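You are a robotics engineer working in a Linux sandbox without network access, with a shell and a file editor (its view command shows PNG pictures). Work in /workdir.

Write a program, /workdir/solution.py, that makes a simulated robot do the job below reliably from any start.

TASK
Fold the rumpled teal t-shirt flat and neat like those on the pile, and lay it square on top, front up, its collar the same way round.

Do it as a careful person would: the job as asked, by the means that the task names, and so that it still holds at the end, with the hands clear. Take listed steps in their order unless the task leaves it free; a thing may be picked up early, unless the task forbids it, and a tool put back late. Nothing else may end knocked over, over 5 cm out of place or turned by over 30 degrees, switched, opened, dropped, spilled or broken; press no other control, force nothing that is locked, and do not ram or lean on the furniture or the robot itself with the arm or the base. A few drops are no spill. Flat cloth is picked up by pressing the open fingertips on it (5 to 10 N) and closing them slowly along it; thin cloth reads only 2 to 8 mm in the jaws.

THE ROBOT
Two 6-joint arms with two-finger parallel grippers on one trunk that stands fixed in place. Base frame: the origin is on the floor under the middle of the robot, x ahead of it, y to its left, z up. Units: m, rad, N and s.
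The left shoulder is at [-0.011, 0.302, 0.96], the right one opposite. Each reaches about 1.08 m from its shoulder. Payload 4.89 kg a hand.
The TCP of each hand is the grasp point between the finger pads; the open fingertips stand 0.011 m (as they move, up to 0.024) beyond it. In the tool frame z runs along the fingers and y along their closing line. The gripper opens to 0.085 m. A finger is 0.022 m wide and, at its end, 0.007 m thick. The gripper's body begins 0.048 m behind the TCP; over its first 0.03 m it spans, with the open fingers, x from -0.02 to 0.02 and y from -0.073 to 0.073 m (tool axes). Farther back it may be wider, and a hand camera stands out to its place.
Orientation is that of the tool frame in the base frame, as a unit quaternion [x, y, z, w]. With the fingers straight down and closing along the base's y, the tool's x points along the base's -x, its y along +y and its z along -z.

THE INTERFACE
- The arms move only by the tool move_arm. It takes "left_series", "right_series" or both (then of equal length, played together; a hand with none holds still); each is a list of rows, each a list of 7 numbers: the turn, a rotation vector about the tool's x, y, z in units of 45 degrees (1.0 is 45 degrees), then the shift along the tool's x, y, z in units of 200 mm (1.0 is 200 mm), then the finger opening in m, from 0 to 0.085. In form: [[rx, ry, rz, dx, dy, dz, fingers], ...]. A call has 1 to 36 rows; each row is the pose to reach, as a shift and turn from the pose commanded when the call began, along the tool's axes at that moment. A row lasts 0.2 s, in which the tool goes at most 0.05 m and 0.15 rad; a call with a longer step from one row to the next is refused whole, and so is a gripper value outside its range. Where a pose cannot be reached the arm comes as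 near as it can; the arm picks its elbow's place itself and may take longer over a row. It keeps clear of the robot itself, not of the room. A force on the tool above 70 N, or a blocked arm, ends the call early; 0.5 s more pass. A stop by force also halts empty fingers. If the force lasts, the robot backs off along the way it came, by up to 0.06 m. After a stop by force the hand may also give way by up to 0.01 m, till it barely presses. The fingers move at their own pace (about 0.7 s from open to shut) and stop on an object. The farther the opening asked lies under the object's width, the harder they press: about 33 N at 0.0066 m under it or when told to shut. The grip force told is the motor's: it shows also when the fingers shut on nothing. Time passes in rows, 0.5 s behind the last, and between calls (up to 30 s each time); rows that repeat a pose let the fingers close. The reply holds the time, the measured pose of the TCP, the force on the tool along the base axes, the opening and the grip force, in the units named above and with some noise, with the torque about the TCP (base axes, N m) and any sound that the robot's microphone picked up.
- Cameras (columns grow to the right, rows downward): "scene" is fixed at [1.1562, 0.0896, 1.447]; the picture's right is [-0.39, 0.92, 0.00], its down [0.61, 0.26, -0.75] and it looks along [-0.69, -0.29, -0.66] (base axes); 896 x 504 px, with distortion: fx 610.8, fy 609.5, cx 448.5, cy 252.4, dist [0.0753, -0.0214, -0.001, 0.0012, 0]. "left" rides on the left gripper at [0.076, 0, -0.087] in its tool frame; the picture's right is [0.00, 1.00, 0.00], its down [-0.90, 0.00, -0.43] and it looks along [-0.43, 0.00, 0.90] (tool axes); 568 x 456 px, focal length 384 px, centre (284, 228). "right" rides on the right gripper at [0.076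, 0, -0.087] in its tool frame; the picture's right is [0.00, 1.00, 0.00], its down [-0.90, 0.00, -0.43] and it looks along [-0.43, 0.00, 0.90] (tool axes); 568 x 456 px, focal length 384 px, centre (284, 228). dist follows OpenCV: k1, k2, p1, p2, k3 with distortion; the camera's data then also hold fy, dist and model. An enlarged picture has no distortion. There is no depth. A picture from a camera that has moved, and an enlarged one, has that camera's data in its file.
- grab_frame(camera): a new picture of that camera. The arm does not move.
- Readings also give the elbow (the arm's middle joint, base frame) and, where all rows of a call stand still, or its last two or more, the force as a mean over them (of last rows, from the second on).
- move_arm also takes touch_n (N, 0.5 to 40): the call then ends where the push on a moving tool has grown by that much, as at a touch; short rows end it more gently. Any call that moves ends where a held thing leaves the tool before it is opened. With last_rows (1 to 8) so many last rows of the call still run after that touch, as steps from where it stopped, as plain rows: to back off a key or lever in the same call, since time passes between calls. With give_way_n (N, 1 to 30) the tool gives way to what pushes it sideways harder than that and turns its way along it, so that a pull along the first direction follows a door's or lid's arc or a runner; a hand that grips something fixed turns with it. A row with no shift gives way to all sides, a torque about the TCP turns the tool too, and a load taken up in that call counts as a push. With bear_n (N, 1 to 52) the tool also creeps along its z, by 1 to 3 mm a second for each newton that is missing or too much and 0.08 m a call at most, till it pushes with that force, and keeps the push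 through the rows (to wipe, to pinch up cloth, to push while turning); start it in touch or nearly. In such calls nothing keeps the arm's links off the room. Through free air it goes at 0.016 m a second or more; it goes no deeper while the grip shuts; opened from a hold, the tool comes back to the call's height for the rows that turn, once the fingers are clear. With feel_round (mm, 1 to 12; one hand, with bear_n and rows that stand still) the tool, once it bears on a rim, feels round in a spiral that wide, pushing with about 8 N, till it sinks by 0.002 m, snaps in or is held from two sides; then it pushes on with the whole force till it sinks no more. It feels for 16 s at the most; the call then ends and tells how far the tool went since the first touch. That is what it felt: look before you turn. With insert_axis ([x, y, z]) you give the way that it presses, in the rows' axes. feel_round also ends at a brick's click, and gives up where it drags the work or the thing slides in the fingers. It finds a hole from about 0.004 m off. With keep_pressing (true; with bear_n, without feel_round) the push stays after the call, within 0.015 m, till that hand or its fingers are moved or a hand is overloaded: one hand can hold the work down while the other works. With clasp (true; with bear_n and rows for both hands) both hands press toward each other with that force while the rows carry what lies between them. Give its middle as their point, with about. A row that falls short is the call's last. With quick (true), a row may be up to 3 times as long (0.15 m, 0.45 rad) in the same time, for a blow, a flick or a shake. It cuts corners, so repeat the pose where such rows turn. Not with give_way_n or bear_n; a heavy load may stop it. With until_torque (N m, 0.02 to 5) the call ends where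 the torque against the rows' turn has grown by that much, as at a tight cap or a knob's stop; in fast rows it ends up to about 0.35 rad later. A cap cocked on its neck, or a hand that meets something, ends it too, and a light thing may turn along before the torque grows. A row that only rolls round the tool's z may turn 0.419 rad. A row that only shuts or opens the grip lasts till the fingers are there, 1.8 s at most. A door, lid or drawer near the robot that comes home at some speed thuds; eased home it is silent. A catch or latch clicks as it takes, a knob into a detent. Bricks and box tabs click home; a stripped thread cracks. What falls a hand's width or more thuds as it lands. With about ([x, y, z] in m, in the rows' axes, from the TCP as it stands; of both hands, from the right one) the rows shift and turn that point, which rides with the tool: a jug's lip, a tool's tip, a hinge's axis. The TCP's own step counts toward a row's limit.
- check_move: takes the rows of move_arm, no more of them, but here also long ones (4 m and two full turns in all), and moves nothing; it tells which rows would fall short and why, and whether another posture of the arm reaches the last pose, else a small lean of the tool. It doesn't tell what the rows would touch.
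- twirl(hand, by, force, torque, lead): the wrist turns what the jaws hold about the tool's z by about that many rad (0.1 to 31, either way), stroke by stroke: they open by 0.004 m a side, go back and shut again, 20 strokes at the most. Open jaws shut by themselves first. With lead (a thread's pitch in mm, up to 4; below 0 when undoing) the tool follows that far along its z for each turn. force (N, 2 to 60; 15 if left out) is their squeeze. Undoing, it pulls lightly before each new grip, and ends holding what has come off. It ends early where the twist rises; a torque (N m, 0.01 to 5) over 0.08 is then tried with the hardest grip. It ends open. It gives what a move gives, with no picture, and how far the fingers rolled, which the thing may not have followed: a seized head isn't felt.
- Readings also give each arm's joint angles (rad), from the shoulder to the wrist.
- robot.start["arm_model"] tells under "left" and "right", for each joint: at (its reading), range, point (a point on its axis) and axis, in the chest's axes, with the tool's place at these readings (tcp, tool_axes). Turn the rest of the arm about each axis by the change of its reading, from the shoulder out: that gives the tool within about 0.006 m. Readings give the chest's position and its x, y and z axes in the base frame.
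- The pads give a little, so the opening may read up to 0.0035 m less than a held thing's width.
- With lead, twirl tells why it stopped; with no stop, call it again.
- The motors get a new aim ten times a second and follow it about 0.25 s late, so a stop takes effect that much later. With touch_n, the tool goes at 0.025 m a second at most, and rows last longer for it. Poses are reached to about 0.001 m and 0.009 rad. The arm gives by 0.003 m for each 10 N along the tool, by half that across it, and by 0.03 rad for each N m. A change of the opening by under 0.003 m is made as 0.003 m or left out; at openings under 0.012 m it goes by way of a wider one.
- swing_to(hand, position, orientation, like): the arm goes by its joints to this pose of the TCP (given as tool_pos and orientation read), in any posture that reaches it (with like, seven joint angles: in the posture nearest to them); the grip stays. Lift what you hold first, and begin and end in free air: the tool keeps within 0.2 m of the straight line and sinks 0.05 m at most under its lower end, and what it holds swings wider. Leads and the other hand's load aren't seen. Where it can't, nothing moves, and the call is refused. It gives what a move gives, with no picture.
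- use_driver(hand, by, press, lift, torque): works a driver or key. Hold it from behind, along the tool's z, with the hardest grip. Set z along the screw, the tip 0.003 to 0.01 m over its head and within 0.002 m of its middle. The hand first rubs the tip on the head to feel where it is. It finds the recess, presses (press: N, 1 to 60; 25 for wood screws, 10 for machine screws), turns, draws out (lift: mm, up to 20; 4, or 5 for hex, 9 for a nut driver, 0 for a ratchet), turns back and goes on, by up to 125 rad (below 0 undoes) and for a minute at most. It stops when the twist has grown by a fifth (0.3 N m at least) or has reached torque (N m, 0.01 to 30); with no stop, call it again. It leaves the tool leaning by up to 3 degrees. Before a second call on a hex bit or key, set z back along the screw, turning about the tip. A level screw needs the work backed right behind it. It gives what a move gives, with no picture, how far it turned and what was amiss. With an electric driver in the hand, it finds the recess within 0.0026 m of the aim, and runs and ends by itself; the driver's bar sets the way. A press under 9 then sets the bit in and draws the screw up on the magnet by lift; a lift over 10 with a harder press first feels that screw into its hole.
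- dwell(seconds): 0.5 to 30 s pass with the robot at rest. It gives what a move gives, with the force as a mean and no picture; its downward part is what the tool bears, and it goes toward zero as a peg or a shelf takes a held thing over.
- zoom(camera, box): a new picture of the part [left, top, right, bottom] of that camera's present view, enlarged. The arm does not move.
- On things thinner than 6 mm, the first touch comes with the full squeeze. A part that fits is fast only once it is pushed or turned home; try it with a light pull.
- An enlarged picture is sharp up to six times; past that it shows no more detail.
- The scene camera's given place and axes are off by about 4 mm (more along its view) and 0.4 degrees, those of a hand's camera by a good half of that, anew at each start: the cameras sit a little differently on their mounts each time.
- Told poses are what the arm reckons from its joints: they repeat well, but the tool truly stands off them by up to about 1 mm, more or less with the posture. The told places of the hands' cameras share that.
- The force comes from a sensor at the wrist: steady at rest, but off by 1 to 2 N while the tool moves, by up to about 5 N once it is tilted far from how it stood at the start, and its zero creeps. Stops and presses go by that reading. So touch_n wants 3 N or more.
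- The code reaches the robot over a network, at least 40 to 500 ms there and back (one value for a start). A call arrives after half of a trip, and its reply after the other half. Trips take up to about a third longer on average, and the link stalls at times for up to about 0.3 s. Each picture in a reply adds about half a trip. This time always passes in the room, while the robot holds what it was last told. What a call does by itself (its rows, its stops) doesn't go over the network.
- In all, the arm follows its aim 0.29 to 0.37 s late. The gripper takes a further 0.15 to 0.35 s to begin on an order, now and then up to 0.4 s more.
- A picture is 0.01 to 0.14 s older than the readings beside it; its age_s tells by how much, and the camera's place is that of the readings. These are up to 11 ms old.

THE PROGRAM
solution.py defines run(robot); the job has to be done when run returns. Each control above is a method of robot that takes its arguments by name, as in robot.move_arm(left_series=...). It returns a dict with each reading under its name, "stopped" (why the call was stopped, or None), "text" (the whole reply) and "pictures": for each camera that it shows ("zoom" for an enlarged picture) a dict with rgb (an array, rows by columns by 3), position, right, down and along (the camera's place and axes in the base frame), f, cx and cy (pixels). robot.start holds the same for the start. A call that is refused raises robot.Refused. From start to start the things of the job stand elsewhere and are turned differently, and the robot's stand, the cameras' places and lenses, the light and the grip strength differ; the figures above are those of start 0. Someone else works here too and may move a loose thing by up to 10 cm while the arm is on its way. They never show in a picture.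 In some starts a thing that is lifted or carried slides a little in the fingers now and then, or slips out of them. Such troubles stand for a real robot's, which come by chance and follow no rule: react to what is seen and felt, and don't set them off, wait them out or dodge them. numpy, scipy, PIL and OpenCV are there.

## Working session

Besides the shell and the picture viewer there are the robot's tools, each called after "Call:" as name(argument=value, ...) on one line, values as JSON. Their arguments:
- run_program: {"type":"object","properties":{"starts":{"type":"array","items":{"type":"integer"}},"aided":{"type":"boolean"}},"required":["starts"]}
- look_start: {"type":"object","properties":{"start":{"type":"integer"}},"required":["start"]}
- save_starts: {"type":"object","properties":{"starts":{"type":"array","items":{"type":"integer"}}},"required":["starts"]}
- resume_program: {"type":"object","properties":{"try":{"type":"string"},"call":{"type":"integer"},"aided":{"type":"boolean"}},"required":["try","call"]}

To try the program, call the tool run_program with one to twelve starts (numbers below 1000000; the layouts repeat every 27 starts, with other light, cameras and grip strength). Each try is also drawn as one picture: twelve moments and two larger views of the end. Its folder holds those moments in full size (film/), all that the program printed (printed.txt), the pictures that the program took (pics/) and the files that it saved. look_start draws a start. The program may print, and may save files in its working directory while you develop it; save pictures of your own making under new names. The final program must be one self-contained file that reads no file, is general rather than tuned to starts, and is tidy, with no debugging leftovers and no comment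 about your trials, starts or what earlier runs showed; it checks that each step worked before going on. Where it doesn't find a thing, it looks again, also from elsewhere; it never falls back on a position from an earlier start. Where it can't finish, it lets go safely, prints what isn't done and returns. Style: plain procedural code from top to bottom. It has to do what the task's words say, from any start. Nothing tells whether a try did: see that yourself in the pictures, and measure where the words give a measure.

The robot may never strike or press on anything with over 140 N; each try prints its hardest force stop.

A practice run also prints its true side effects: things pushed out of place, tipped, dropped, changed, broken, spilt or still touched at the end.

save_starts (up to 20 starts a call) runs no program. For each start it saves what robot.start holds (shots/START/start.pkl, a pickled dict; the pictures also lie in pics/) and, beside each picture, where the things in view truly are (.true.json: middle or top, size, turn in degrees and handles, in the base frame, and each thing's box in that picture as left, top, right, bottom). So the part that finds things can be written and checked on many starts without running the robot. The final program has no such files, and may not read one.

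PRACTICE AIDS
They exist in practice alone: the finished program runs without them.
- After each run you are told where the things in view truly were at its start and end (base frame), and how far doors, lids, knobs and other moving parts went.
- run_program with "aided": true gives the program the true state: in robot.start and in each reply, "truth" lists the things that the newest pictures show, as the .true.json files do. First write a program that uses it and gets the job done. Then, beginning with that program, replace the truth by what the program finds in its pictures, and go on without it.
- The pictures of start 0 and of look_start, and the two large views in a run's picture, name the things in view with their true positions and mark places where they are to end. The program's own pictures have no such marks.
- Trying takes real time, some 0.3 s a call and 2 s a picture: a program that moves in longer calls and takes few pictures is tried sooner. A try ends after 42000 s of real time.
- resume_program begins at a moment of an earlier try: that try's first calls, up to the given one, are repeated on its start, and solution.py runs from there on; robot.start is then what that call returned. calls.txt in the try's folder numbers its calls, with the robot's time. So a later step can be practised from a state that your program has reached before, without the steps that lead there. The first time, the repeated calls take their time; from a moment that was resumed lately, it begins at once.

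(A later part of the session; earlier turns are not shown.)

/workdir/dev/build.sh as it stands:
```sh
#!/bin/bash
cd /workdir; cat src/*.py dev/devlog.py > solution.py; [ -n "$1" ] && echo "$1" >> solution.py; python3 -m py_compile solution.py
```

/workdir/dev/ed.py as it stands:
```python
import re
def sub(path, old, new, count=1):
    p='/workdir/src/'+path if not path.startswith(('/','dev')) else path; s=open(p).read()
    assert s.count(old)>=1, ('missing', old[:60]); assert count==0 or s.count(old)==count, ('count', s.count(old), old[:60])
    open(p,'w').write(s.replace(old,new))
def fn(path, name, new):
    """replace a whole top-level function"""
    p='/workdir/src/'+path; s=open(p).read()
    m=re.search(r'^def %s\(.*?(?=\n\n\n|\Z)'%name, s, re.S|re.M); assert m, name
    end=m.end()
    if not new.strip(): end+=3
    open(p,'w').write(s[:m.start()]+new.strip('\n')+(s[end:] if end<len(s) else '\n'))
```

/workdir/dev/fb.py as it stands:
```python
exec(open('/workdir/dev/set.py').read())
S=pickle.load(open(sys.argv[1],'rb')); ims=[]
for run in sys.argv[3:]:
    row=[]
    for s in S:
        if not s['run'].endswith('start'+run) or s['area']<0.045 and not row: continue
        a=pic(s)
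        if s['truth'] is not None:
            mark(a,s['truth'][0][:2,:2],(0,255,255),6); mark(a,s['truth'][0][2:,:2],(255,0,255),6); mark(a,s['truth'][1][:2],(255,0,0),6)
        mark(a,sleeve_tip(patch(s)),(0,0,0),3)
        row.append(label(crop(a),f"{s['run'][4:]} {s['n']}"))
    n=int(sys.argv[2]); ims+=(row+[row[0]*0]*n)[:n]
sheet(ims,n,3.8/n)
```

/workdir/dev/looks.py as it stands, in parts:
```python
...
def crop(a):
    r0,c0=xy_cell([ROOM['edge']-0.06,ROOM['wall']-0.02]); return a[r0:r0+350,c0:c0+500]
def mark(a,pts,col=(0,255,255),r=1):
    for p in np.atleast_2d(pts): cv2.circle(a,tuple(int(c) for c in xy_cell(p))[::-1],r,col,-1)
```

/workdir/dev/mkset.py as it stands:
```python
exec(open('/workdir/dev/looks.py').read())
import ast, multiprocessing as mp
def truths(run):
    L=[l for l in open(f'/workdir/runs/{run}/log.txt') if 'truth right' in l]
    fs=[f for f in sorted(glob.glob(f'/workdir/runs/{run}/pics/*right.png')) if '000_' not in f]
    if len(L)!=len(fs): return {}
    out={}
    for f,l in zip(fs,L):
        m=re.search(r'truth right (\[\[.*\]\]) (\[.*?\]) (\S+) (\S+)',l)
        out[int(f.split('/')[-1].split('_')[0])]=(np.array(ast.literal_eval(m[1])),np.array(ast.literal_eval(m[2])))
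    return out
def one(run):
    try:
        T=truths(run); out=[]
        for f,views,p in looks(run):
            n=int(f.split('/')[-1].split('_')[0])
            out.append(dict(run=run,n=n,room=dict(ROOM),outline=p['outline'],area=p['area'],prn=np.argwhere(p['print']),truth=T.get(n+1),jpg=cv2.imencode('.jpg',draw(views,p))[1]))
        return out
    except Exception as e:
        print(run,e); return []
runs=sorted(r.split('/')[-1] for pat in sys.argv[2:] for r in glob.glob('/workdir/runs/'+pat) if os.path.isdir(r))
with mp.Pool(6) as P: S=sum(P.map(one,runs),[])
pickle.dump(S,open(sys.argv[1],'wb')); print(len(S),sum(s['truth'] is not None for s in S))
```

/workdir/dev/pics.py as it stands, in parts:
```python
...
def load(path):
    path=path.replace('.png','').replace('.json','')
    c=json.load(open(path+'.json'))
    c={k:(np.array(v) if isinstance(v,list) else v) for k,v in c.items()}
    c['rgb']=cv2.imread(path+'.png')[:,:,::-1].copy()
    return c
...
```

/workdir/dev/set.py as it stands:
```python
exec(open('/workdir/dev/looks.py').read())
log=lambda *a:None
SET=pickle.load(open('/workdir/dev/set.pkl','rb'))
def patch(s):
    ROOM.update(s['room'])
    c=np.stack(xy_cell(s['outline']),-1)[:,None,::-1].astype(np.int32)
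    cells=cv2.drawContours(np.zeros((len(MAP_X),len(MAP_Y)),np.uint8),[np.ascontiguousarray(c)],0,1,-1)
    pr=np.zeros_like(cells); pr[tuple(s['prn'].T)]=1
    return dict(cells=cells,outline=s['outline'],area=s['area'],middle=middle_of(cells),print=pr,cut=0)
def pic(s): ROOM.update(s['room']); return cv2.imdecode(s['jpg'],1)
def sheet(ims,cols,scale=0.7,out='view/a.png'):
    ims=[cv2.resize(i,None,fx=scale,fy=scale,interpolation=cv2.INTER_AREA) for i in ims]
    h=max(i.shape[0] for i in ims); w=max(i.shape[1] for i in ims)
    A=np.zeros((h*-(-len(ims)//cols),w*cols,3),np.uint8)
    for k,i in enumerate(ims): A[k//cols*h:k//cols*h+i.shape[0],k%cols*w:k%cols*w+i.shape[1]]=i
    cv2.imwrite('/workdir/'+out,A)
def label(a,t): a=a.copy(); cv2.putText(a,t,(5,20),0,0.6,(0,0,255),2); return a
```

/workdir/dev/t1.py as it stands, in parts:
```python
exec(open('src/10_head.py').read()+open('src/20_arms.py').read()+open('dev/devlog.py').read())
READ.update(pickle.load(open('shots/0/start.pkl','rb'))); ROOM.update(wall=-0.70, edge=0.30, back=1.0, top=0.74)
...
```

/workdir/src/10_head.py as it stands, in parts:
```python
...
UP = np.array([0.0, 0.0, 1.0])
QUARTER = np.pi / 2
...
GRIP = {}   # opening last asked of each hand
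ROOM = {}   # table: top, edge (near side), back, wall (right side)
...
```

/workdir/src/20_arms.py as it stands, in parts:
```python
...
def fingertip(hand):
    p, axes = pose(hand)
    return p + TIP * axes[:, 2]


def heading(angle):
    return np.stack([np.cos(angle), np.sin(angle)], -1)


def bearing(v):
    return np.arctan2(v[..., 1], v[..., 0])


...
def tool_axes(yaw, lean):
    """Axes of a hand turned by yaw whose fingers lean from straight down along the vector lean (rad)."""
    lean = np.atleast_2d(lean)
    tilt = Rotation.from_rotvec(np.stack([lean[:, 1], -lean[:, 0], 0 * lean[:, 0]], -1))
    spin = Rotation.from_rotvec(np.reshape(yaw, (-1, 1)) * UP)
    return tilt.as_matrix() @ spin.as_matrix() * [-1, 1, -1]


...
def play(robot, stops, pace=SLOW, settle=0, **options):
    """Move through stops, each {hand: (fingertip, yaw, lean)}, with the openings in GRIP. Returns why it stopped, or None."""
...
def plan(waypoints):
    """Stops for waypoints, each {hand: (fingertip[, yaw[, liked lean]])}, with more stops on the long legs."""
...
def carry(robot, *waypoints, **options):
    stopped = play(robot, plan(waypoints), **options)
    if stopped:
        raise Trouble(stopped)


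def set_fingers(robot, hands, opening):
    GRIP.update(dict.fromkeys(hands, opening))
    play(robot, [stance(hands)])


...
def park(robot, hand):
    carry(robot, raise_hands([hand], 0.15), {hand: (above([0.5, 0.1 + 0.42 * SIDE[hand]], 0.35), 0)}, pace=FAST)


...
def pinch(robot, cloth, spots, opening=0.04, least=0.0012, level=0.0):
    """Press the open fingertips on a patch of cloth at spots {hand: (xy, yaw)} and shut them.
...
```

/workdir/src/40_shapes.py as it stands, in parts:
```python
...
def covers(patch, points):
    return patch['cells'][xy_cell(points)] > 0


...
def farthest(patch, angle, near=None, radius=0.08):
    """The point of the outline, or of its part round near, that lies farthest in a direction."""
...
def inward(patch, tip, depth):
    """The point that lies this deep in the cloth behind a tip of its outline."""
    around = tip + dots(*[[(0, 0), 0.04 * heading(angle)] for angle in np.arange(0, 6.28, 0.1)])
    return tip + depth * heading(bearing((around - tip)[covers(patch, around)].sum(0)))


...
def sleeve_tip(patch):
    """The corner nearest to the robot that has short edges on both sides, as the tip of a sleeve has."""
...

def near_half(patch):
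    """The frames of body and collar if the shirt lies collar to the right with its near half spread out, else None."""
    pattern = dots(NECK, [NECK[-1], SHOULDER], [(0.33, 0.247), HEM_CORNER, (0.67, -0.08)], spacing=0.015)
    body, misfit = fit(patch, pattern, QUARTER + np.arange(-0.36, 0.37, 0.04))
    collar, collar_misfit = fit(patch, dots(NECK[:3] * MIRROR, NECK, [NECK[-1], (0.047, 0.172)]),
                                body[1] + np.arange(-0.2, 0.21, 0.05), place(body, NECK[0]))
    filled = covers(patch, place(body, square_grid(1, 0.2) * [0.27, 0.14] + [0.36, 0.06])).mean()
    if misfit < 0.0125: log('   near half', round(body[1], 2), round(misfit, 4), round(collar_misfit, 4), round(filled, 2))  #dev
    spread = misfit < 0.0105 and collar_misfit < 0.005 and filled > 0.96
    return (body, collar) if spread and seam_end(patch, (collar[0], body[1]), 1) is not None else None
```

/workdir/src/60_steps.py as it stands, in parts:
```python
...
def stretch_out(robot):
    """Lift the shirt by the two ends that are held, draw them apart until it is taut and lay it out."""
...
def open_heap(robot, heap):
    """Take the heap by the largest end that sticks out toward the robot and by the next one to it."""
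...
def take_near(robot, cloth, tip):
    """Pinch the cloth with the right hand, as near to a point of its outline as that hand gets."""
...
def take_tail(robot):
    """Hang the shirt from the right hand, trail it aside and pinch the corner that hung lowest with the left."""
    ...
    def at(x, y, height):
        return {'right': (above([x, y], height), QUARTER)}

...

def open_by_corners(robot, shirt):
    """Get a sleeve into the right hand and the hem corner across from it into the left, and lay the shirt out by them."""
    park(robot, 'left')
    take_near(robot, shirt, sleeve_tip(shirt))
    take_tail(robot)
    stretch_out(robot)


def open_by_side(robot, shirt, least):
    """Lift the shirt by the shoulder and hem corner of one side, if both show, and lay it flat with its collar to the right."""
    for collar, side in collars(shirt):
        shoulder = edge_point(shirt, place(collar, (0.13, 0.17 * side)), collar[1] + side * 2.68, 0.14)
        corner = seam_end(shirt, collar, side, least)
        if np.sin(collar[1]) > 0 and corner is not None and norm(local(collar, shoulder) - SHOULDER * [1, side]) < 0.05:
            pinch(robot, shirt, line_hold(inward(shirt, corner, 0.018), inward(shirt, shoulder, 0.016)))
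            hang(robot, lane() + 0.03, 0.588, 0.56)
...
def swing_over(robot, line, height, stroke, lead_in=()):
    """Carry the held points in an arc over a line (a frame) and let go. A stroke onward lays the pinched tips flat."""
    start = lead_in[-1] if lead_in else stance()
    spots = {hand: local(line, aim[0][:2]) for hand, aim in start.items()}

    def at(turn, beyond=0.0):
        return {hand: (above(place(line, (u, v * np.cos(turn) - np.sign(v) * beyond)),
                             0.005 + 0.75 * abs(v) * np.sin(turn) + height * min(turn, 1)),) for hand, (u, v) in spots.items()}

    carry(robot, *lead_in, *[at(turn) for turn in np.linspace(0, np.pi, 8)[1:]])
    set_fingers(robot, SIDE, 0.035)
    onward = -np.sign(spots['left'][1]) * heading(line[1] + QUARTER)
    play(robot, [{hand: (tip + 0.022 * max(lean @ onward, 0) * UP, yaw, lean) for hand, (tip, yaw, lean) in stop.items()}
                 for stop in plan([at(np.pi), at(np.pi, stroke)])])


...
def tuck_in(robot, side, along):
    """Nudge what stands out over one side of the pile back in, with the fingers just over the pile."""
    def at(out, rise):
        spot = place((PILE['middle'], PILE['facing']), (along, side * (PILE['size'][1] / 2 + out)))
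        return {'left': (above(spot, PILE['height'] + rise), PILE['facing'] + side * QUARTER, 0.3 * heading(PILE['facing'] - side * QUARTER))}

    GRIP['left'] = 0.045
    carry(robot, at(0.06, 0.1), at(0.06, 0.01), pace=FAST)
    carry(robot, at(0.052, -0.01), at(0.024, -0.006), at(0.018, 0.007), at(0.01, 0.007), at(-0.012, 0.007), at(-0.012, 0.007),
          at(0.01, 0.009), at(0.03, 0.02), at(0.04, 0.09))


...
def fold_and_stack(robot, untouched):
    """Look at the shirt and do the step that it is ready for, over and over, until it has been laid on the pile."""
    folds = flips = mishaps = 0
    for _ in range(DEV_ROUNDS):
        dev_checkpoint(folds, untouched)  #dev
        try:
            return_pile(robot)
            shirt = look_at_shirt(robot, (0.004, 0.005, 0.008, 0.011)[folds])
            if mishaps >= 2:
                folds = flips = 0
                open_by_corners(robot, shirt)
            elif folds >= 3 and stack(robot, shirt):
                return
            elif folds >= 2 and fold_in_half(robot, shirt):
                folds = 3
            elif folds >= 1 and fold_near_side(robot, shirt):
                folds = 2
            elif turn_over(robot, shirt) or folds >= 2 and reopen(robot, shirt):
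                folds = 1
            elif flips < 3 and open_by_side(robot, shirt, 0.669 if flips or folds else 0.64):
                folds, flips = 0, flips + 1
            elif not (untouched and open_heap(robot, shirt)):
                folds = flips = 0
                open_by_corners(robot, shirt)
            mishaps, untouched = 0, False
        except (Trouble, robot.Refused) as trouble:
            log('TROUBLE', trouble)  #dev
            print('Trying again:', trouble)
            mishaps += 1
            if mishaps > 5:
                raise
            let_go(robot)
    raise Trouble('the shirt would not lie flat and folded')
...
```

View /workdir/view/a.png

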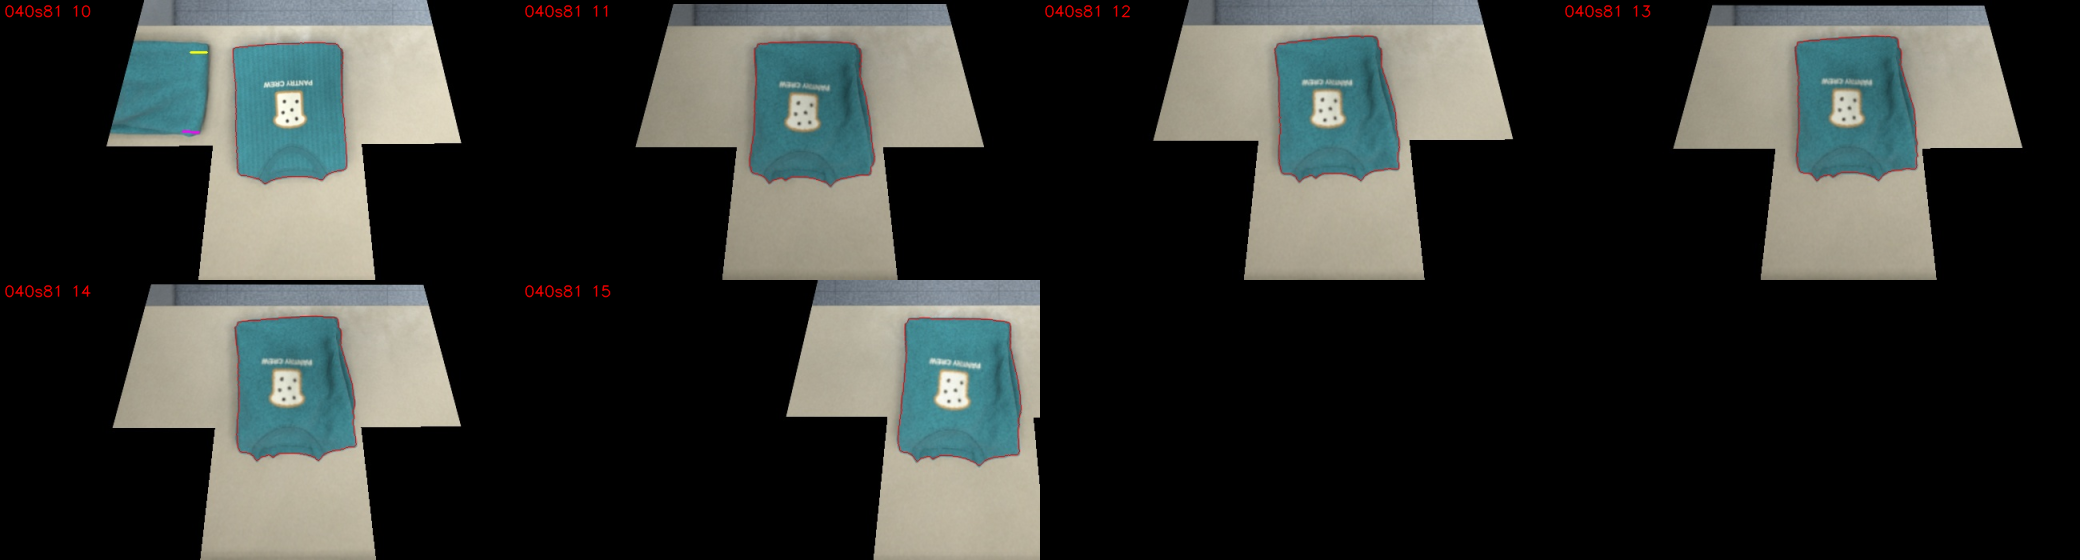

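```bash
cd /workdir && cat > /tmp/e.py <<'EOF'
exec(open('dev/ed.py').read())
sub('20_arms.py','''def set_fingers(robot, hands, opening):''','''def skim(robot, *waypoints):
    """Move open fingers through waypoints that give the height of the lower fingertip."""
    play(robot, [{hand: (tip + 0.6 * GRIP[hand] * abs(tool_axes(yaw, lean)[0, 2, 1]) * UP, yaw, lean)
                  for hand, (tip, yaw, lean) in stop.items()} for stop in plan(waypoints)])


def set_fingers(robot, hands, opening):''',1)
sub('60_steps.py','''    onward = -np.sign(spots['left'][1]) * heading(line[1] + QUARTER)
    play(robot, [{hand: (tip + 0.022 * max(lean @ onward, 0) * UP, yaw, lean) for hand, (tip, yaw, lean) in stop.items()}
                 for stop in plan([at(np.pi), at(np.pi, stroke)])])
''','''    skim(robot, at(np.pi), at(np.pi, stroke))
''',1)
sub('60_steps.py','''    carry(robot, at(0.052, -0.01), at(0.024, -0.006), at(0.018, 0.007), at(0.01, 0.007), at(-0.012, 0.007), at(-0.012, 0.007),
          at(0.01''','''    skim(robot, at(0.052, -0.01), at(0.024, -0.006), at(0.018, 0.007), at(0.01, 0.007), at(-0.012, 0.007), at(-0.012, 0.007),
         at(0.01''',1)
sub('40_shapes.py','''def near_half(patch):''','''def spread_hem(patch):
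    """The left corner of a hem that lies spread out toward the robot, or None."""
    left, right = (farthest(patch, side * 1.5 * QUARTER) for side in (1, -1))
    hem, out = np.linspace(left, right, 12)[2:-2], 0.035 * heading(bearing(left - right) + QUARTER)
    straight = covers(patch, hem - out / 2).all() and not covers(patch, hem + out).any()
    return left if straight and abs(norm(left - right) - 0.46) < 0.06 else None


def near_half(patch):''',1)
fn('60_steps.py','open_by_corners','''def open_by_corners(robot, shirt):
    """Get a sleeve into the right hand and, if it shows, the hem corner across from it into the left; lay the shirt out by them.

    Otherwise the left hand takes what hangs lowest. That is mostly the other sleeve, and then the hem comes to lie spread out.
    """
    corner = spread_hem(shirt)
    if corner is None:
        park(robot, 'left')
        take_near(robot, shirt, sleeve_tip(shirt))
        take_tail(robot)
    else:
        spot = np.maximum(inward(shirt, corner, 0.018), [ROOM['edge'] + 0.035, -np.inf])
        pinch(robot, shirt, {'left': (spot, -QUARTER), 'right': (inward(shirt, farthest(shirt, -1), 0.02), QUARTER)})
    stretch_out(robot)
''')
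EOF
python3 /tmp/e.py; cat > /tmp/t.py <<'EOF'
exec(open('/workdir/dev/set.py').read())
S=SET+pickle.load(open('/tmp/set40.pkl','rb')); ims=[]
for s in S:
    p=patch(s); c=spread_hem(p)
    if c is not None:
        a=pic(s); mark(a,inward(p,c,0.018),(0,255,255),5); mark(a,inward(p,farthest(p,-1),0.02),(255,0,255),5); ims.append(label(crop(a),f"{s['run']} {s['n']}"))
sheet(ims,6,0.6)
EOF
python3 /tmp/t.py
```

```text
(no output)
```

View /workdir/view/a.png

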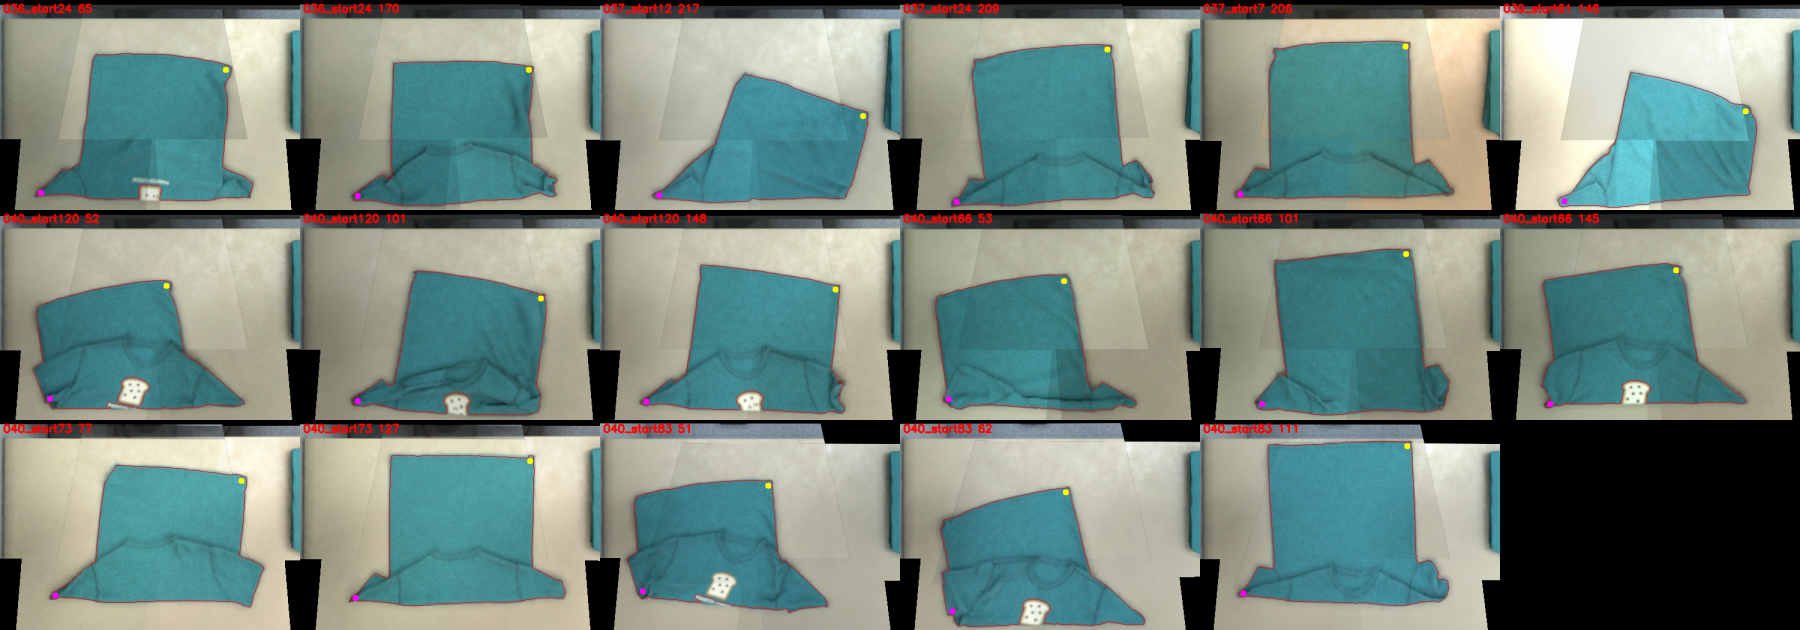

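```bash
cd /workdir && dev/lg 040_start83 60 125 200 | cut -c1-220; cat > /tmp/e.py <<'EOF'
exec(open('dev/ed.py').read())
fn('60_steps.py','open_by_corners','''def open_by_sleeve(robot, shirt):
    """Lay the shirt out by a sleeve and by what hangs lowest from it: a hem corner, or the other sleeve, which spreads the hem."""
    park(robot, 'left')
    take_near(robot, shirt, sleeve_tip(shirt))
    take_tail(robot)
    stretch_out(robot)


def open_by_hem(robot, shirt):
    """If the hem lies spread, lay the shirt out by its left corner and the sleeve across from it."""
    corner = spread_hem(shirt)
    if corner is None:
        return False
    spot = np.maximum(inward(shirt, corner, 0.018), [ROOM['edge'] + 0.035, -np.inf])
    pinch(robot, shirt, {'left': (spot, -QUARTER), 'right': (inward(shirt, farthest(shirt, -1), 0.02), QUARTER)})
    stretch_out(robot)
    return True
''')
sub('60_steps.py','''                folds = flips = 0
                open_by_corners(robot, shirt)
            elif folds >= 3''','''                folds = flips = 0
                open_by_sleeve(robot, shirt)
            elif folds >= 3''',1)
sub('60_steps.py','''            elif not (untouched and open_heap(robot, shirt)):
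                folds = flips = 0
                open_by_corners(robot, shirt)
''','''            else:
                folds = flips = 0
                if not (open_by_hem(robot, shirt) or untouched and open_heap(robot, shirt)):
                    open_by_sleeve(robot, shirt)
''',1)
EOF
python3 /tmp/e.py; rm -rf /tmp/variants; dev/build.sh "
def take_off(robot): raise DevStop()
def dev_setup(k): globals().update(DEV_HEAP=False, DEV_UNTIL=1, DEV_ROUNDS=7)"
```

```text
60.8] move 2 l [.406 .124 1.291] ln[-. -.] off[0 1 1]3 F[-.1, -.6, -.5] w.0032 r [.405 -.387 1.291] ln[. .] off[-1 0 0]4 F[-.1, .2, -.5] w.0027 
62.0] move 2 l [.406 .169 1.291] ln[-. -.] off[0 1 1]2 F[.0, -1.1, -.7] w.0032 r [.406 -.432 1.291] ln[.02 -.03] off[0 0 1]5 F[-.1, 1.2, -.9] w.0027 
63.1] move 1 l [.406 .198 1.291] ln[-. -.01] off[0 0 1]6 F[-.7, -3.8, -1.0] w.0032 r [.406 -.462 1.292] ln[.04 -.13] off[0 0 2]4 F[.1, 3.9, -1.0] w.0027 
63.1] span .66 3.8499999999999996
68.6] move 22 l [.966 .198 .758] ln[.07 -.04] off[0 0 0]6 F[.1, -3.4, -.9] w.0032 r [.964 -.462 .758] ln[.01 -.31] off[-2 0 0]5 F[-.7, 3.3, 1.2] w.0027 
70.7] move 1 l [.965 .198 .758] ln[.07 -.04] off[-1 0 0]5 F[.1, .6, -.7] w.0352 r [.964 -.462 .758] ln[.01 -.32] off[-2 0 0]4 F[.4, -.3, -.1] w.0348 
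70.7] === stage 0 False
73.4] move 8 q l [.62 .116 1.302] ln[-.04 -.03] off[0 0 0]3 F[-.2, .1, -.9] w.0853 r [.62 -.32 1.302] ln[-.14 -.] off[0 0 0]7 F[.5, -.5, .1] w.0848 
73.4] truth right [[.638, -.491, .742], [.582, -.051, .742], [.986, .134, .747], [.841, -.504, .741]] [.775, -.139, .746] .6 .774
73.4] look .201 cut .0 2 print 69
73.4] collar 1 [1.029 .085] -2.99 .0045
73.4] collar -1 [.781 -.515] 1.44 .0031
73.4] side -1 .684 [.68 .142]
73.4] pinch [.995 .129 -1.632 -1.248] [.961 -.436 1.51 1.51] .0
77.3] move 10 q r [.959 -.436 .747] ln[-.02 -.24] off[-2 0 3]5 F[.5, .1, 7.0] w.0405 l [.995 .128 .747] ln[.15 -.46] off[-1 -1 0]5 F[.2, -.2, .4] w.0395 
79.0] move 1 r [.959 -.436 .748] ln[-.01 -.24] off[-2 1 3]4 F[-.4, .0, 8.6] w.0035 l [.994 .128 .748] ln[.15 -.46] off[-1 -1 3]6 F[-.3, -.3, 4.3] w.0035 
83.3] move 16 q l [.406 .192 1.331] ln[-. -.] off[0 0 1]5 F[-.2, -.9, -1.3] w.0032 r [.406 -.396 1.331] ln[-.01 .] off[0 0 1]9 F[.1, .8, -1.6] w.0035 
88.8] move 23 l [1.045 .191 .765] ln[.41 -.04] off[-1 -1 0]4 F[.0, -.8, -.3] w.0032 r [1.043 -.396 .763] ln[.3 -.05] off[-3 0 -1]10 F[-.1, 1.4, -.7] w.0035 
90.5] move 1 l [1.045 .191 .764] ln[.42 -.04] off[-1 -1 0]5 F[.8, .2, -.5] w.0352 r [1.043 -.396 .763] ln[.31 -.05] off[-3 0 -2]5 F[-.1, .4, -.5] w.0348 
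90.5] === stage 0 False
93.0] move 8 q l [.619 .117 1.303] ln[-.05 -.06] off[-1 1 1]5 F[-.4, .2, -.6] w.0853 r [.62 -.32 1.303] ln[-.14 -.] off[-1 0 1]4 F[.0, -.1, .2] w.0848 
93.0] truth right [[.722, -.463, .744], [.606, -.059, .742], [1.054, .19, .755], [.883, -.46, .752]] [.845, -.101, .746] .62 .773
93.0] look .203 cut .0 2 print 0
93.0] collar 1 [1.081 .073] -3.01 .0048
93.0] collar -1 [.871 -.477] 1.53 .0041
96.1] move 5 q l [.5 .52 1.091] ln[-. -.01] off[0 0 1]15 F[.1, -.1, -.1] w.0853 
96.1] pinch [.733 -.458 1.571 1.571] .0
99.0] move 10 q r [.73 -.457 .745] ln[-. -.3] off[-2 0 0]6 F[.7, -.1, 2.3] w.04 
100.7] move 1 r [.731 -.457 .746] ln[. -.3] off[-2 0 2]3 F[1.6, .4, 6.8] w.004 
107.0] move 26 q r [.451 .081 1.602] ln[.42 .81] off[2 -1 1]7 F[-.6, 1.6, -3.4] w.004 
112.4] move 18 q r [.595 -.451 1.101] ln[-.01 -.21] off[-1 0 1]7 F[.3, .3, -.7] w.004 
114.8] move 7 q l [.577 -.052 1.203] ln[-.13 -.] off[0 0 0]5 F[-.4, .4, .1] w.0853 
114.8] pinch [.57 -.012 -1.571 -1.571] .0
119.1] move 10 q l [.571 -.013 .747] ln[.01 -.01] off[0 -1 4]10 F[-.2, .6, 8.2] w.0408 
125.0] move 1 l [.571 -.013 .749] ln[. -.01] off[1 -1 6]6 F[-.7, 1.3, 10.3] w.0065 
```

Call:
run_program(starts=[66,81,83,85,73,86], aided=true)

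```text
start 66: the program ran to its end; ended at 212 s after 81 calls; force stops 0; side effects: shirt is still touched; picture: runs/041_start66/film.png
truly, at the start (base frame, m): rumpled teal t-shirt middle [0.454, -0.183, 0.783], its own corners (two of the hem, then the upper outer ends) [[0.322, -0.197, 0.745], [0.476, -0.168, 0.747], [0.378, -0.309, 0.742], [0.364, -0.133, 0.741]], the middle of its top edge [0.595, -0.199, 0.746], 14% lying open
truly, at the end (base frame, m): rumpled teal t-shirt middle [0.63, -0.141, 0.745], its own corners (two of the hem, then the upper outer ends) [[0.47, 0.235, 0.742], [0.692, 0.204, 0.76], [0.583, -0.341, 0.753], [0.35, -0.288, 0.741]], the middle of its top edge [0.673, -0.443, 0.742], 72% lying open

start 81: the program ran to its end; ended at 174 s after 81 calls; force stops 0; side effects: shirt is still touched; picture: runs/041_start81/film.png
truly, at the start (base frame, m): rumpled teal t-shirt middle [0.845, -0.211, 0.783], its own corners (two of the hem, then the upper outer ends) [[0.723, -0.163, 0.745], [0.872, -0.208, 0.747], [0.72, -0.288, 0.742], [0.789, -0.126, 0.741]], the middle of its top edge [0.964, -0.29, 0.746], 14% lying open
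truly, at the end (base frame, m): rumpled teal t-shirt middle [0.903, -0.139, 0.746], its own corners (two of the hem, then the upper outer ends) [[0.772, 0.233, 0.742], [0.999, 0.206, 0.747], [0.849, -0.325, 0.755], [0.619, -0.293, 0.747]], the middle of its top edge [0.945, -0.435, 0.742], 70% lying open; folded teal t-shirt middle [0.813, 0.486, 0.769], turned -89.0 degrees; folded teal t-shirt middle [0.83, 0.491, 0.749], turned -91.0 degrees
Trying again: stopped in row 15 (right hand): the held thing left the tool; the commanded pose is now the measured one
Trying again: stopped in row 7 (right hand): the held thing left the tool; the commanded pose is now the measured one

start 83: the program ran to its end; ended at 213 s after 91 calls; force stops 0; side effects: none; picture: runs/041_start83/film.png
truly, at the start (base frame, m): rumpled teal t-shirt middle [0.654, -0.161, 0.783], its own corners (two of the hem, then the upper outer ends) [[0.524, -0.179, 0.745], [0.676, -0.145, 0.747], [0.582, -0.289, 0.742], [0.563, -0.114, 0.741]], the middle of its top edge [0.796, -0.172, 0.746], 14% lying open
truly, at the end (base frame, m): rumpled teal t-shirt middle [0.828, -0.142, 0.745], its own corners (two of the hem, then the upper outer ends) [[0.662, 0.233, 0.742], [0.885, 0.203, 0.756], [0.781, -0.345, 0.752], [0.53, -0.309, 0.741]], the middle of its top edge [0.876, -0.441, 0.742], 72% lying open; folded teal t-shirt middle [0.663, 0.486, 0.769], turned -89.0 degrees; folded teal t-shirt middle [0.68, 0.491, 0.749], turned -91.0 degrees

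start 85: the program ran to its end; ended at 176 s after 89 calls; force stops 0; side effects: shirt is still touched; picture: runs/041_start85/film.png
truly, at the start (base frame, m): rumpled teal t-shirt middle [0.655, -0.273, 0.783], its own corners (two of the hem, then the upper outer ends) [[0.524, -0.256, 0.745], [0.681, -0.263, 0.747], [0.553, -0.378, 0.742], [0.579, -0.204, 0.741]], the middle of its top edge [0.79, -0.32, 0.746], 14% lying open
truly, at the end (base frame, m): rumpled teal t-shirt middle [0.771, -0.141, 0.744], its own corners (two of the hem, then the upper outer ends) [[0.609, 0.229, 0.742], [0.828, 0.21, 0.749], [0.723, -0.341, 0.751], [0.471, -0.309, 0.741]], the middle of its top edge [0.819, -0.44, 0.742], 73% lying open; folded teal t-shirt middle [0.613, 0.486, 0.769], turned -89.0 degrees; folded teal t-shirt middle [0.63, 0.491, 0.749], turned -91.0 degrees

start 73: the program ran to its end; ended at 331 s after 141 calls; force stops 0; side effects: none; picture: runs/041_start73/film.png
truly, at the start (base frame, m): rumpled teal t-shirt middle [0.475, -0.305, 0.783], its own corners (two of the hem, then the upper outer ends) [[0.346, -0.278, 0.745], [0.501, -0.297, 0.747], [0.365, -0.402, 0.742], [0.405, -0.23, 0.741]], the middle of its top edge [0.606, -0.362, 0.746], 14% lying open
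truly, at the end (base frame, m): rumpled teal t-shirt middle [0.604, -0.153, 0.744], its own corners (two of the hem, then the upper outer ends) [[0.662, 0.254, 0.745], [0.593, 0.0, 0.754], [0.77, -0.473, 0.76], [0.258, -0.075, 0.749]], the middle of its top edge [0.438, -0.389, 0.742], 76% lying open; folded teal t-shirt middle [0.463, 0.436, 0.769], turned -89.0 degrees; folded teal t-shirt middle [0.481, 0.441, 0.749], turned -91.0 degrees
Not done: the shirt is not folded on the pile: the shirt would not lie flat and folded.

start 86: the program ran to its end; ended at 227 s after 114 calls; force stops 0; side effects: none; picture: runs/041_start86/film.png
truly, at the start (base frame, m): rumpled teal t-shirt middle [0.82, -0.2, 0.783], its own corners (two of the hem, then the upper outer ends) [[0.688, -0.201, 0.745], [0.844, -0.186, 0.747], [0.733, -0.318, 0.742], [0.735, -0.142, 0.741]], the middle of its top edge [0.959, -0.227, 0.746], 14% lying open
truly, at the end (base frame, m): rumpled teal t-shirt middle [0.786, -0.208, 0.76], its own corners (two of the hem, then the upper outer ends) [[0.67, 0.053, 0.742], [0.715, -0.201, 0.742], [0.976, -0.235, 0.753], [0.698, -0.179, 0.741]], the middle of its top edge [0.781, -0.337, 0.744], 26% lying open
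Trying again: stopped in row 5 (right hand): the held thing left the tool; the commanded pose is now the measured one
Trying again: the cloth lies out of reach
Trying again: the cloth lies out of reach
Trying again: stopped in row 6 (left hand): the held thing left the tool; the commanded pose is now the measured one
Not done: the shirt is not folded on the pile: the shirt would not lie flat and folded.
```

```bash
cd /workdir; python3 dev/mkset.py /tmp/set41.pkl '041_*' && python3 dev/fb.py /tmp/set41.pkl 6 66 81 83 85 73 86; dev/lg 041_start86 28 230 220 | grep -v "collar\|truth" | cut -c1-230
```

```text
36 34
28.8] move 5 q l [.5 .518 1.091] ln[. .] off[0 -2 1]3 F[-.2, .0, -.3] w.0851 
28.8] pinch [.706 -.13 1.571 1.571] .0
32.2] move 10 q r [.711 -.132 .747] ln[.02 -.01] off[4 -1 5]20 F[1.4, -.7, 11.6] w.0399 
34.1] move 1 r [.709 -.131 .749] ln[.01 -.] off[3 -1 5]13 F[1.2, .8, 11.8] w.0049 
39.3] move 22 q r [.449 .087 1.598] ln[.42 .81] off[-1 1 -2]6 F[-1.4, -.3, -1.4] w.003 
44.2] move 20 q r [.744 -.457 1.1] ln[. -.25] off[-1 -1 0]3 F[.7, .2, -.6] w.0027 
46.6] move 7 q l [.727 -.057 1.201] ln[.16 -.16] off[2 -1 -1]6 F[.4, -.2, -.8] w.0851 
46.6] pinch [.819 -.187 -1.571 -1.379] .0
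49.1] move 8 q l [.821 -.187 .746] ln[.06 -.3] off[2 0 1]3 F[.0, -.1, 3.0] w.0407 
54.9] move 1 l [.821 -.187 .747] ln[.06 -.3] off[3 0 4]10 F[-.8, .4, 7.0] w.0061 
58.9] move 16 q l [.417 .071 1.33] ln[-. -.] off[2 -3 0]6 F[.1, -.4, -.8] w.0027 r [.414 -.345 1.329] ln[. -.01] off[-1 1 -1]8 F[.1, .0, -.6] w.0027 
60.0] move 2 l [.418 .116 1.29] ln[-. -.] off[2 -3 1]6 F[.5, -1.7, -.6] w.0027 r [.416 -.39 1.289] ln[. -.01] off[-1 1 -1]6 F[.1, 1.8, -.4] w.0027 
61.2] move 2 l [.418 .159 1.29] ln[-. -.01] off[2 -5 1]11 F[.0, -10.4, -.4] w.0027 r [.416 -.433 1.289] ln[-. -.03] off[-1 3 -1]7 F[.0, 10.3, -.6] w.0027 
61.2] span .6 10.350000000000001
66.4] move 22 l [1.055 .153 .765] ln[.48 -.1] off[0 -1 1]7 F[.5, -6.3, -.5] w.0027 r [1.056 -.426 .766] ln[.35 -.14] off[1 0 1]7 F[-.6, 6.4, -.4] w.0027 
69.4] move 1 l [1.054 .153 .765] ln[.49 -.09] off[-1 -1 0]3 F[.9, .5, -.7] w.035 r [1.056 -.426 .766] ln[.35 -.15] off[1 0 2]12 F[-.3, -.4, -.1] w.035 
69.4] === stage 0 False
71.8] move 8 q l [.642 .11 1.315] ln[.08 .01] off[1 -2 0]2 F[.3, -.1, .3] w.0851 r [.64 -.324 1.314] ln[.05 -.01] off[-1 0 0]7 F[-.3, .1, .1] w.0847 
71.8] look .149 cut .0 2 print 60
71.8] side 1 .316 [.304 .16]
74.4] move 5 q l [.499 .517 1.091] ln[. -.01] off[-1 -2 1]8 F[.4, .6, .0] w.0851 
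74.4] pinch [.805 -.25 1.571 1.571] .0
77.2] move 10 q r [.807 -.252 .745] ln[.01 -.] off[2 -2 3]13 F[-.6, -.4, 6.4] w.0403 
82.9] move 1 r [.808 -.252 .747] ln[.01 -.] off[3 -2 5]13 F[.4, 1.1, 9.9] w.0049 
84.4] move 23 q stopped in row 5 (right hand): the held thing left the tool; the commanded pose is now the measured one r [.802 -.249 .94] ln[.01 -.] off[360 -320 -652]913 F[-.1, -.1, .1] w.0 
84.4] TROUBLE stopped in row 5 (right hand): the held thing left the tool; the commanded pose is now the measured one
86.0] move 1 l [.499 .518 1.091] ln[-. -.] off[-1 -2 1]3 F[-.4, .3, .1] w.0505 r [.802 -.249 .94] ln[.01 -.01] off[0 0 0]2 F[-.2, .0, -.2] w.0505 
86.9] move 1 q l [.499 .518 1.091] ln[-. -.] off[-1 -2 1]3 F[-.4, .2, -.1] w.0505 r [.802 -.249 .99] ln[.01 -.01] off[0 0 0]2 F[.3, .2, .3] w.0505 
86.9] === stage 0 False
89.2] move 7 q l [.641 .111 1.315] ln[.07 -.02] off[0 -1 1]6 F[.4, -.1, .2] w.0851 r [.641 -.324 1.315] ln[.05 -.] off[0 0 0]5 F[.1, .3, -.3] w.0851 
89.2] look .151 cut .0 2 print 60
89.2] side 1 .315 [.303 .163]
91.8] move 5 q l [.499 .518 1.091] ln[. -.01] off[-1 -2 1]14 F[-.2, .2, .0] w.0851 
91.8] pinch [.801 -.24 1.571 1.571] .0
94.6] move 10 q r [.802 -.24 .745] ln[.01 -.] off[1 0 3]8 F[-.4, -.6, 6.1] w.0403 
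97.0] move 1 r [.803 -.24 .747] ln[.01 .] off[2 0 5]9 F[.6, .7, 9.3] w.0034 
102.3] move 23 q r [.45 .087 1.599] ln[.42 .81] off[0 1 0]5 F[-1.4, -.3, -1.7] w.0034 
108.0] move 20 q r [.744 -.456 1.1] ln[. -.25] off[0 0 0]3 F[.8, .1, -1.4] w.0034 
110.2] move 7 q l [.725 -.057 1.202] ln[.16 -.16] off[0 -1 0]8 F[.0, .0, .2] w.0851 
110.2] pinch [.728 -.272 -1.571 -1.475] .0
112.7] move 8 q l [.727 -.274 .746] ln[.02 -.24] off[-1 -2 2]3 F[.1, .3, 2.5] w.0403 
114.4] move 1 l [.728 -.274 .747] ln[.02 -.24] off[0 -2 4]4 F[.5, -.3, 5.6] w.0046 
119.3] move 16 q l [.415 .072 1.331] ln[-. -.] off[0 -2 1]6 F[.5, -.7, -.5] w.0046 r [.415 -.345 1.33] ln[-. -.] off[0 1 0]3 F[-.1, .5, -.9] w.0034 
120.4] move 2 l [.414 .115 1.291] ln[-. -.01] off[-1 -4 1]11 F[.5, -8.6, -.8] w.0046 r [.415 -.389 1.29] ln[. .01] off[0 2 1]8 F[-.1, 8.3, -.3] w.0034 
120.4] span .51 8.45
125.8] move 23 l [1.053 .107 .765] ln[.53 -.19] off[-2 -2 1]11 F[.5, -3.4, -.1] w.0046 r [1.054 -.382 .765] ln[.33 .] off[-1 -1 1]6 F[-.5, 4.1, .5] w.0034 
127.8] move 1 l [1.052 .107 .765] ln[.53 -.19] off[-2 -2 1]13 F[.4, .5, -.1] w.0353 r [1.054 -.382 .765] ln[.33 -.] off[-1 -1 1]7 F[-.2, .1, .0] w.035 
127.8] === stage 0 False
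130.3] move 8 q l [.641 .11 1.316] ln[.08 -.] off[0 -2 1]3 F[.5, .1, -.1] w.0851 r [.641 -.324 1.315] ln[.05 -.] off[0 0 0]3 F[.0, .1, .1] w.0847 
130.3] look .127 cut .0 2 print 0
132.9] move 5 q l [.499 .517 1.09] ln[-. -.01] off[-1 -2 1]10 F[.6, .0, -.1] w.0851 
132.9] pinch [.79 -.338 1.571 1.571] .0
135.7] move 10 q r [.79 -.339 .743] ln[-. -.] off[0 0 1]6 F[-.6, -1.1, 3.6] w.0407 
137.8] move 1 r [.791 -.339 .745] ln[.01 -.] off[1 0 4]8 F[1.9, -.5, 7.5] w.0046 
143.2] move 23 q r [.45 .086 1.6] ln[.42 .81] off[0 0 0]6 F[-1.2, -.5, -1.6] w.0046 
148.1] move 20 q r [.744 -.456 1.1] ln[. -.25] off[0 0 0]3 F[.7, .2, -1.2] w.0042 
150.4] move 7 q l [.725 -.057 1.203] ln[.16 -.17] off[0 -1 1]5 F[.8, -.1, -.3] w.0851 
150.4] pinch [.802 -.015 -1.571 -1.571] .0
153.3] move 10 q l [.801 -.017 .743] ln[. -.] off[-1 -2 1]4 F[.7, -.1, 1.4] w.0399 
155.0] move 1 l [.801 -.017 .744] ln[. -.] off[-1 -2 4]4 F[-.6, -.7, 6.2] w.0034 
158.6] move 14 q l [.414 .072 1.331] ln[. -.] off[-1 -2 1]4 F[1.0, -.1, -.3] w.003 r [.415 -.345 1.33] ln[. .] off[0 1 0]3 F[.1, -.3, -.8] w.0042 
159.7] move 2 l [.414 .117 1.291] ln[-. -.] off[0 -2 1]5 F[.6, -.1, -.2] w.003 r [.414 -.39 1.29] ln[. -.] off[0 1 0]4 F[.2, -.2, -.8] w.0042 
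160.9] move 2 l [.414 .162 1.291] ln[-. -.] off[0 -2 2]5 F[.7, -1.3, -.1] w.003 r [.414 -.436 1.29] ln[-.01 -.04] off[0 0 0]6 F[-.5, .2, -1.1] w.0042 
161.8] move 1 l [.414 .192 1.291] ln[-. -.] off[0 -2 1]5 F[.2, -1.1, -.3] w.003 r [.414 -.466 1.29] ln[.03 -.14] off[0 0 0]7 F[.3, .7, -1.5] w.0042 
162.8] move 1 l [.414 .206 1.291] ln[-. -.] off[0 -3 1]5 F[.3, -2.4, -.6] w.003 r [.414 -.48 1.29] ln[.05 -.19] off[0 1 0]4 F[.4, 2.1, -.9] w.0042 
163.7] move 1 l [.414 .216 1.291] ln[-. -.] off[0 -3 1]5 F[.5, -3.3, .0] w.003 r [.414 -.49 1.291] ln[. -.27] off[0 1 1]8 F[.4, 2.9, -1.2] w.0042 
163.7] span .71 3.0999999999999996
169.4] move 23 l [1.053 .217 .765] ln[.4 -.19] off[-1 -2 0]3 F[-.1, -2.2, -.1] w.003 r [1.054 -.491 .765] ln[.36 -.41] off[-1 0 0]4 F[.2, 2.3, -1.1] w.0042 
170.8] move 1 l [1.053 .217 .765] ln[.4 -.19] off[-1 -2 0]3 F[.5, -.1, -.1] w.0353 r [1.054 -.492 .765] ln[.36 -.41] off[-1 -1 0]4 F[.4, -.3, -1.1] w.0353 
170.8] === stage 0 False
173.3] move 8 q l [.64 .11 1.316] ln[.07 -.03] off[-1 -2 1]3 F[.5, .1, -.1] w.0851 r [.641 -.324 1.315] ln[.05 -.] off[0 0 1]3 F[-.1, -.7, -.2] w.0851 
173.3] look .224 cut .0 2 print 98
173.3] side 1 .674 [.655 .23]
173.3] pinch [1.107 .127 -2.51 -2.99] [.651 -.206 .632 .632] .042
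173.3] TROUBLE the cloth lies out of reach
175.6] move 1 l [.64 .11 1.315] ln[.07 -.03] off[-1 -2 1]3 F[.4, .2, .1] w.0505 r [.641 -.323 1.315] ln[.04 -.] off[0 1 0]4 F[.0, -.7, -.1] w.0505 
176.5] move 1 q l [.64 .11 1.315] ln[.07 -.03] off[-1 -2 1]3 F[.3, .1, .2] w.0505 r [.641 -.323 1.315] ln[.04 -.] off[0 1 0]4 F[.1, -.7, -.2] w.0505 
176.5] === stage 0 False
178.3] move 2 q l [.64 .111 1.315] ln[.07 -.03] off[-1 -1 1]3 F[.1, .0, .3] w.0851 r [.641 -.323 1.315] ln[.04 -.] off[0 1 0]4 F[.0, -.7, -.3] w.0851 
178.3] look .224 cut .0 2 print 98
178.3] side 1 .669 [.652 .227]
178.3] pinch [1.107 .126 -2.517 -2.997] [.651 -.203 .625 .625] .042
178.3] TROUBLE the cloth lies out of reach
180.5] move 1 l [.64 .111 1.315] ln[.07 -.03] off[-1 -1 1]3 F[-.2, .0, .3] w.0505 r [.641 -.323 1.315] ln[.04 -.] off[0 1 0]4 F[.1, -.8, -.2] w.0505 
181.4] move 1 q l [.64 .111 1.315] ln[.07 -.03] off[-1 -1 1]3 F[.3, .0, .5] w.0505 r [.641 -.323 1.315] ln[.04 -.] off[0 1 0]4 F[-.1, -.8, -.2] w.0505 
181.4] === stage 0 False
183.2] move 2 q l [.64 .111 1.315] ln[.07 -.03] off[-1 -1 1]3 F[.2, .0, .2] w.0851 r [.641 -.323 1.315] ln[.04 -.] off[0 1 0]4 F[.2, -.6, .0] w.0851 
183.2] look .224 cut .0 2 print 98
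185.5] move 5 q l [.499 .517 1.091] ln[-. -.01] off[-1 -3 1]14 F[-.1, .2, -.1] w.0851 
185.5] pinch [.64 -.024 1.571 1.571] .0
188.3] move 10 q r [.639 -.024 .743] ln[. -.] off[0 -1 1]6 F[-.6, -.9, 4.0] w.0407 
189.9] move 1 r [.641 -.024 .745] ln[. .] off[1 0 4]5 F[1.4, -.6, 7.6] w.0042 
195.0] move 22 q r [.45 .087 1.599] ln[.42 .81] off[0 1 -1]5 F[-1.0, -.9, -1.4] w.0034 
199.8] move 20 q r [.743 -.456 1.101] ln[-. -.25] off[-1 0 1]5 F[.5, .5, -.8] w.0034 
202.1] move 7 q l [.725 -.057 1.203] ln[.16 -.16] off[0 -1 1]7 F[.5, .0, .3] w.0851 
202.1] pinch [.699 .054 -1.571 -1.571] .0
205.1] move 10 q l [.699 .052 .746] ln[.01 -.] off[0 -2 4]7 F[-.3, .3, 7.1] w.0407 
210.8] move 1 l [.698 .052 .746] ln[. -.] off[-1 -2 4]4 F[.9, .3, 7.9] w.0057 
212.7] move 14 q stopped in row 6 (left hand): the held thing left the tool; the commanded pose is now the measured one l [.647 .045 .97] ln[-. -.] off[232 -29 -360]4 F[.0, .1, .3] w.0 r [.67 -.417 1.102] ln[. -.13] off[
212.7] TROUBLE stopped in row 6 (left hand): the held thing left the tool; the commanded pose is now the measured one
215.8] move 11 q l [.914 .03 .83] ln[.11 -.06] off[0 0 0]2 F[.5, -.2, .5] w.0 r [.915 -.27 .83] ln[. .] off[1 0 0]3 F[.3, .2, .0] w.0034 
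217.5] move 1 l [.914 .03 .83] ln[.11 -.06] off[0 0 0]2 F[.2, .0, .3] w.0502 r [.914 -.27 .83] ln[. .] off[0 0 0]3 F[.1, -.4, .2] w.0502 
218.8] move 3 q l [.915 .031 .989] ln[.24 -.12] off[1 1 -1]3 F[-.1, -.1, -.2] w.0502 r [.915 -.27 .989] ln[.03 -.] off[1 0 0]1 F[.3, -.5, -.5] w.0502 
219.8] move 1 l [.914 .03 .99] ln[.24 -.12] off[0 0 0]4 F[.1, .1, .0] w.0502 r [.914 -.27 .99] ln[.03 -.] off[0 0 0]1 F[.0, -.5, -.3] w.0502 
220.7] move 1 q l [.914 .03 .99] ln[.24 -.12] off[0 0 0]4 F[-.1, .3, -.2] w.0502 r [.914 -.27 .99] ln[.03 -.] off[0 0 0]1 F[.1, -.4, -.3] w.0502 
222.6] move 5 q r [.777 .068 .861] ln[-. .8] off[0 0 1]3 F[-1.1, -1.2, .0] w.0851 
225.2] move 7 q l [.5 .519 1.09] ln[.01 -.] off[0 -1 0]9 F[.1, -.3, .5] w.0502 
227.3] move 7 q r [.5 -.319 1.09] ln[.01 .01] off[0 0 0]10 F[-.1, -.7, .0] w.0851 
227.3] END the shirt is not folded on the pile: the shirt would not lie flat and folded
```

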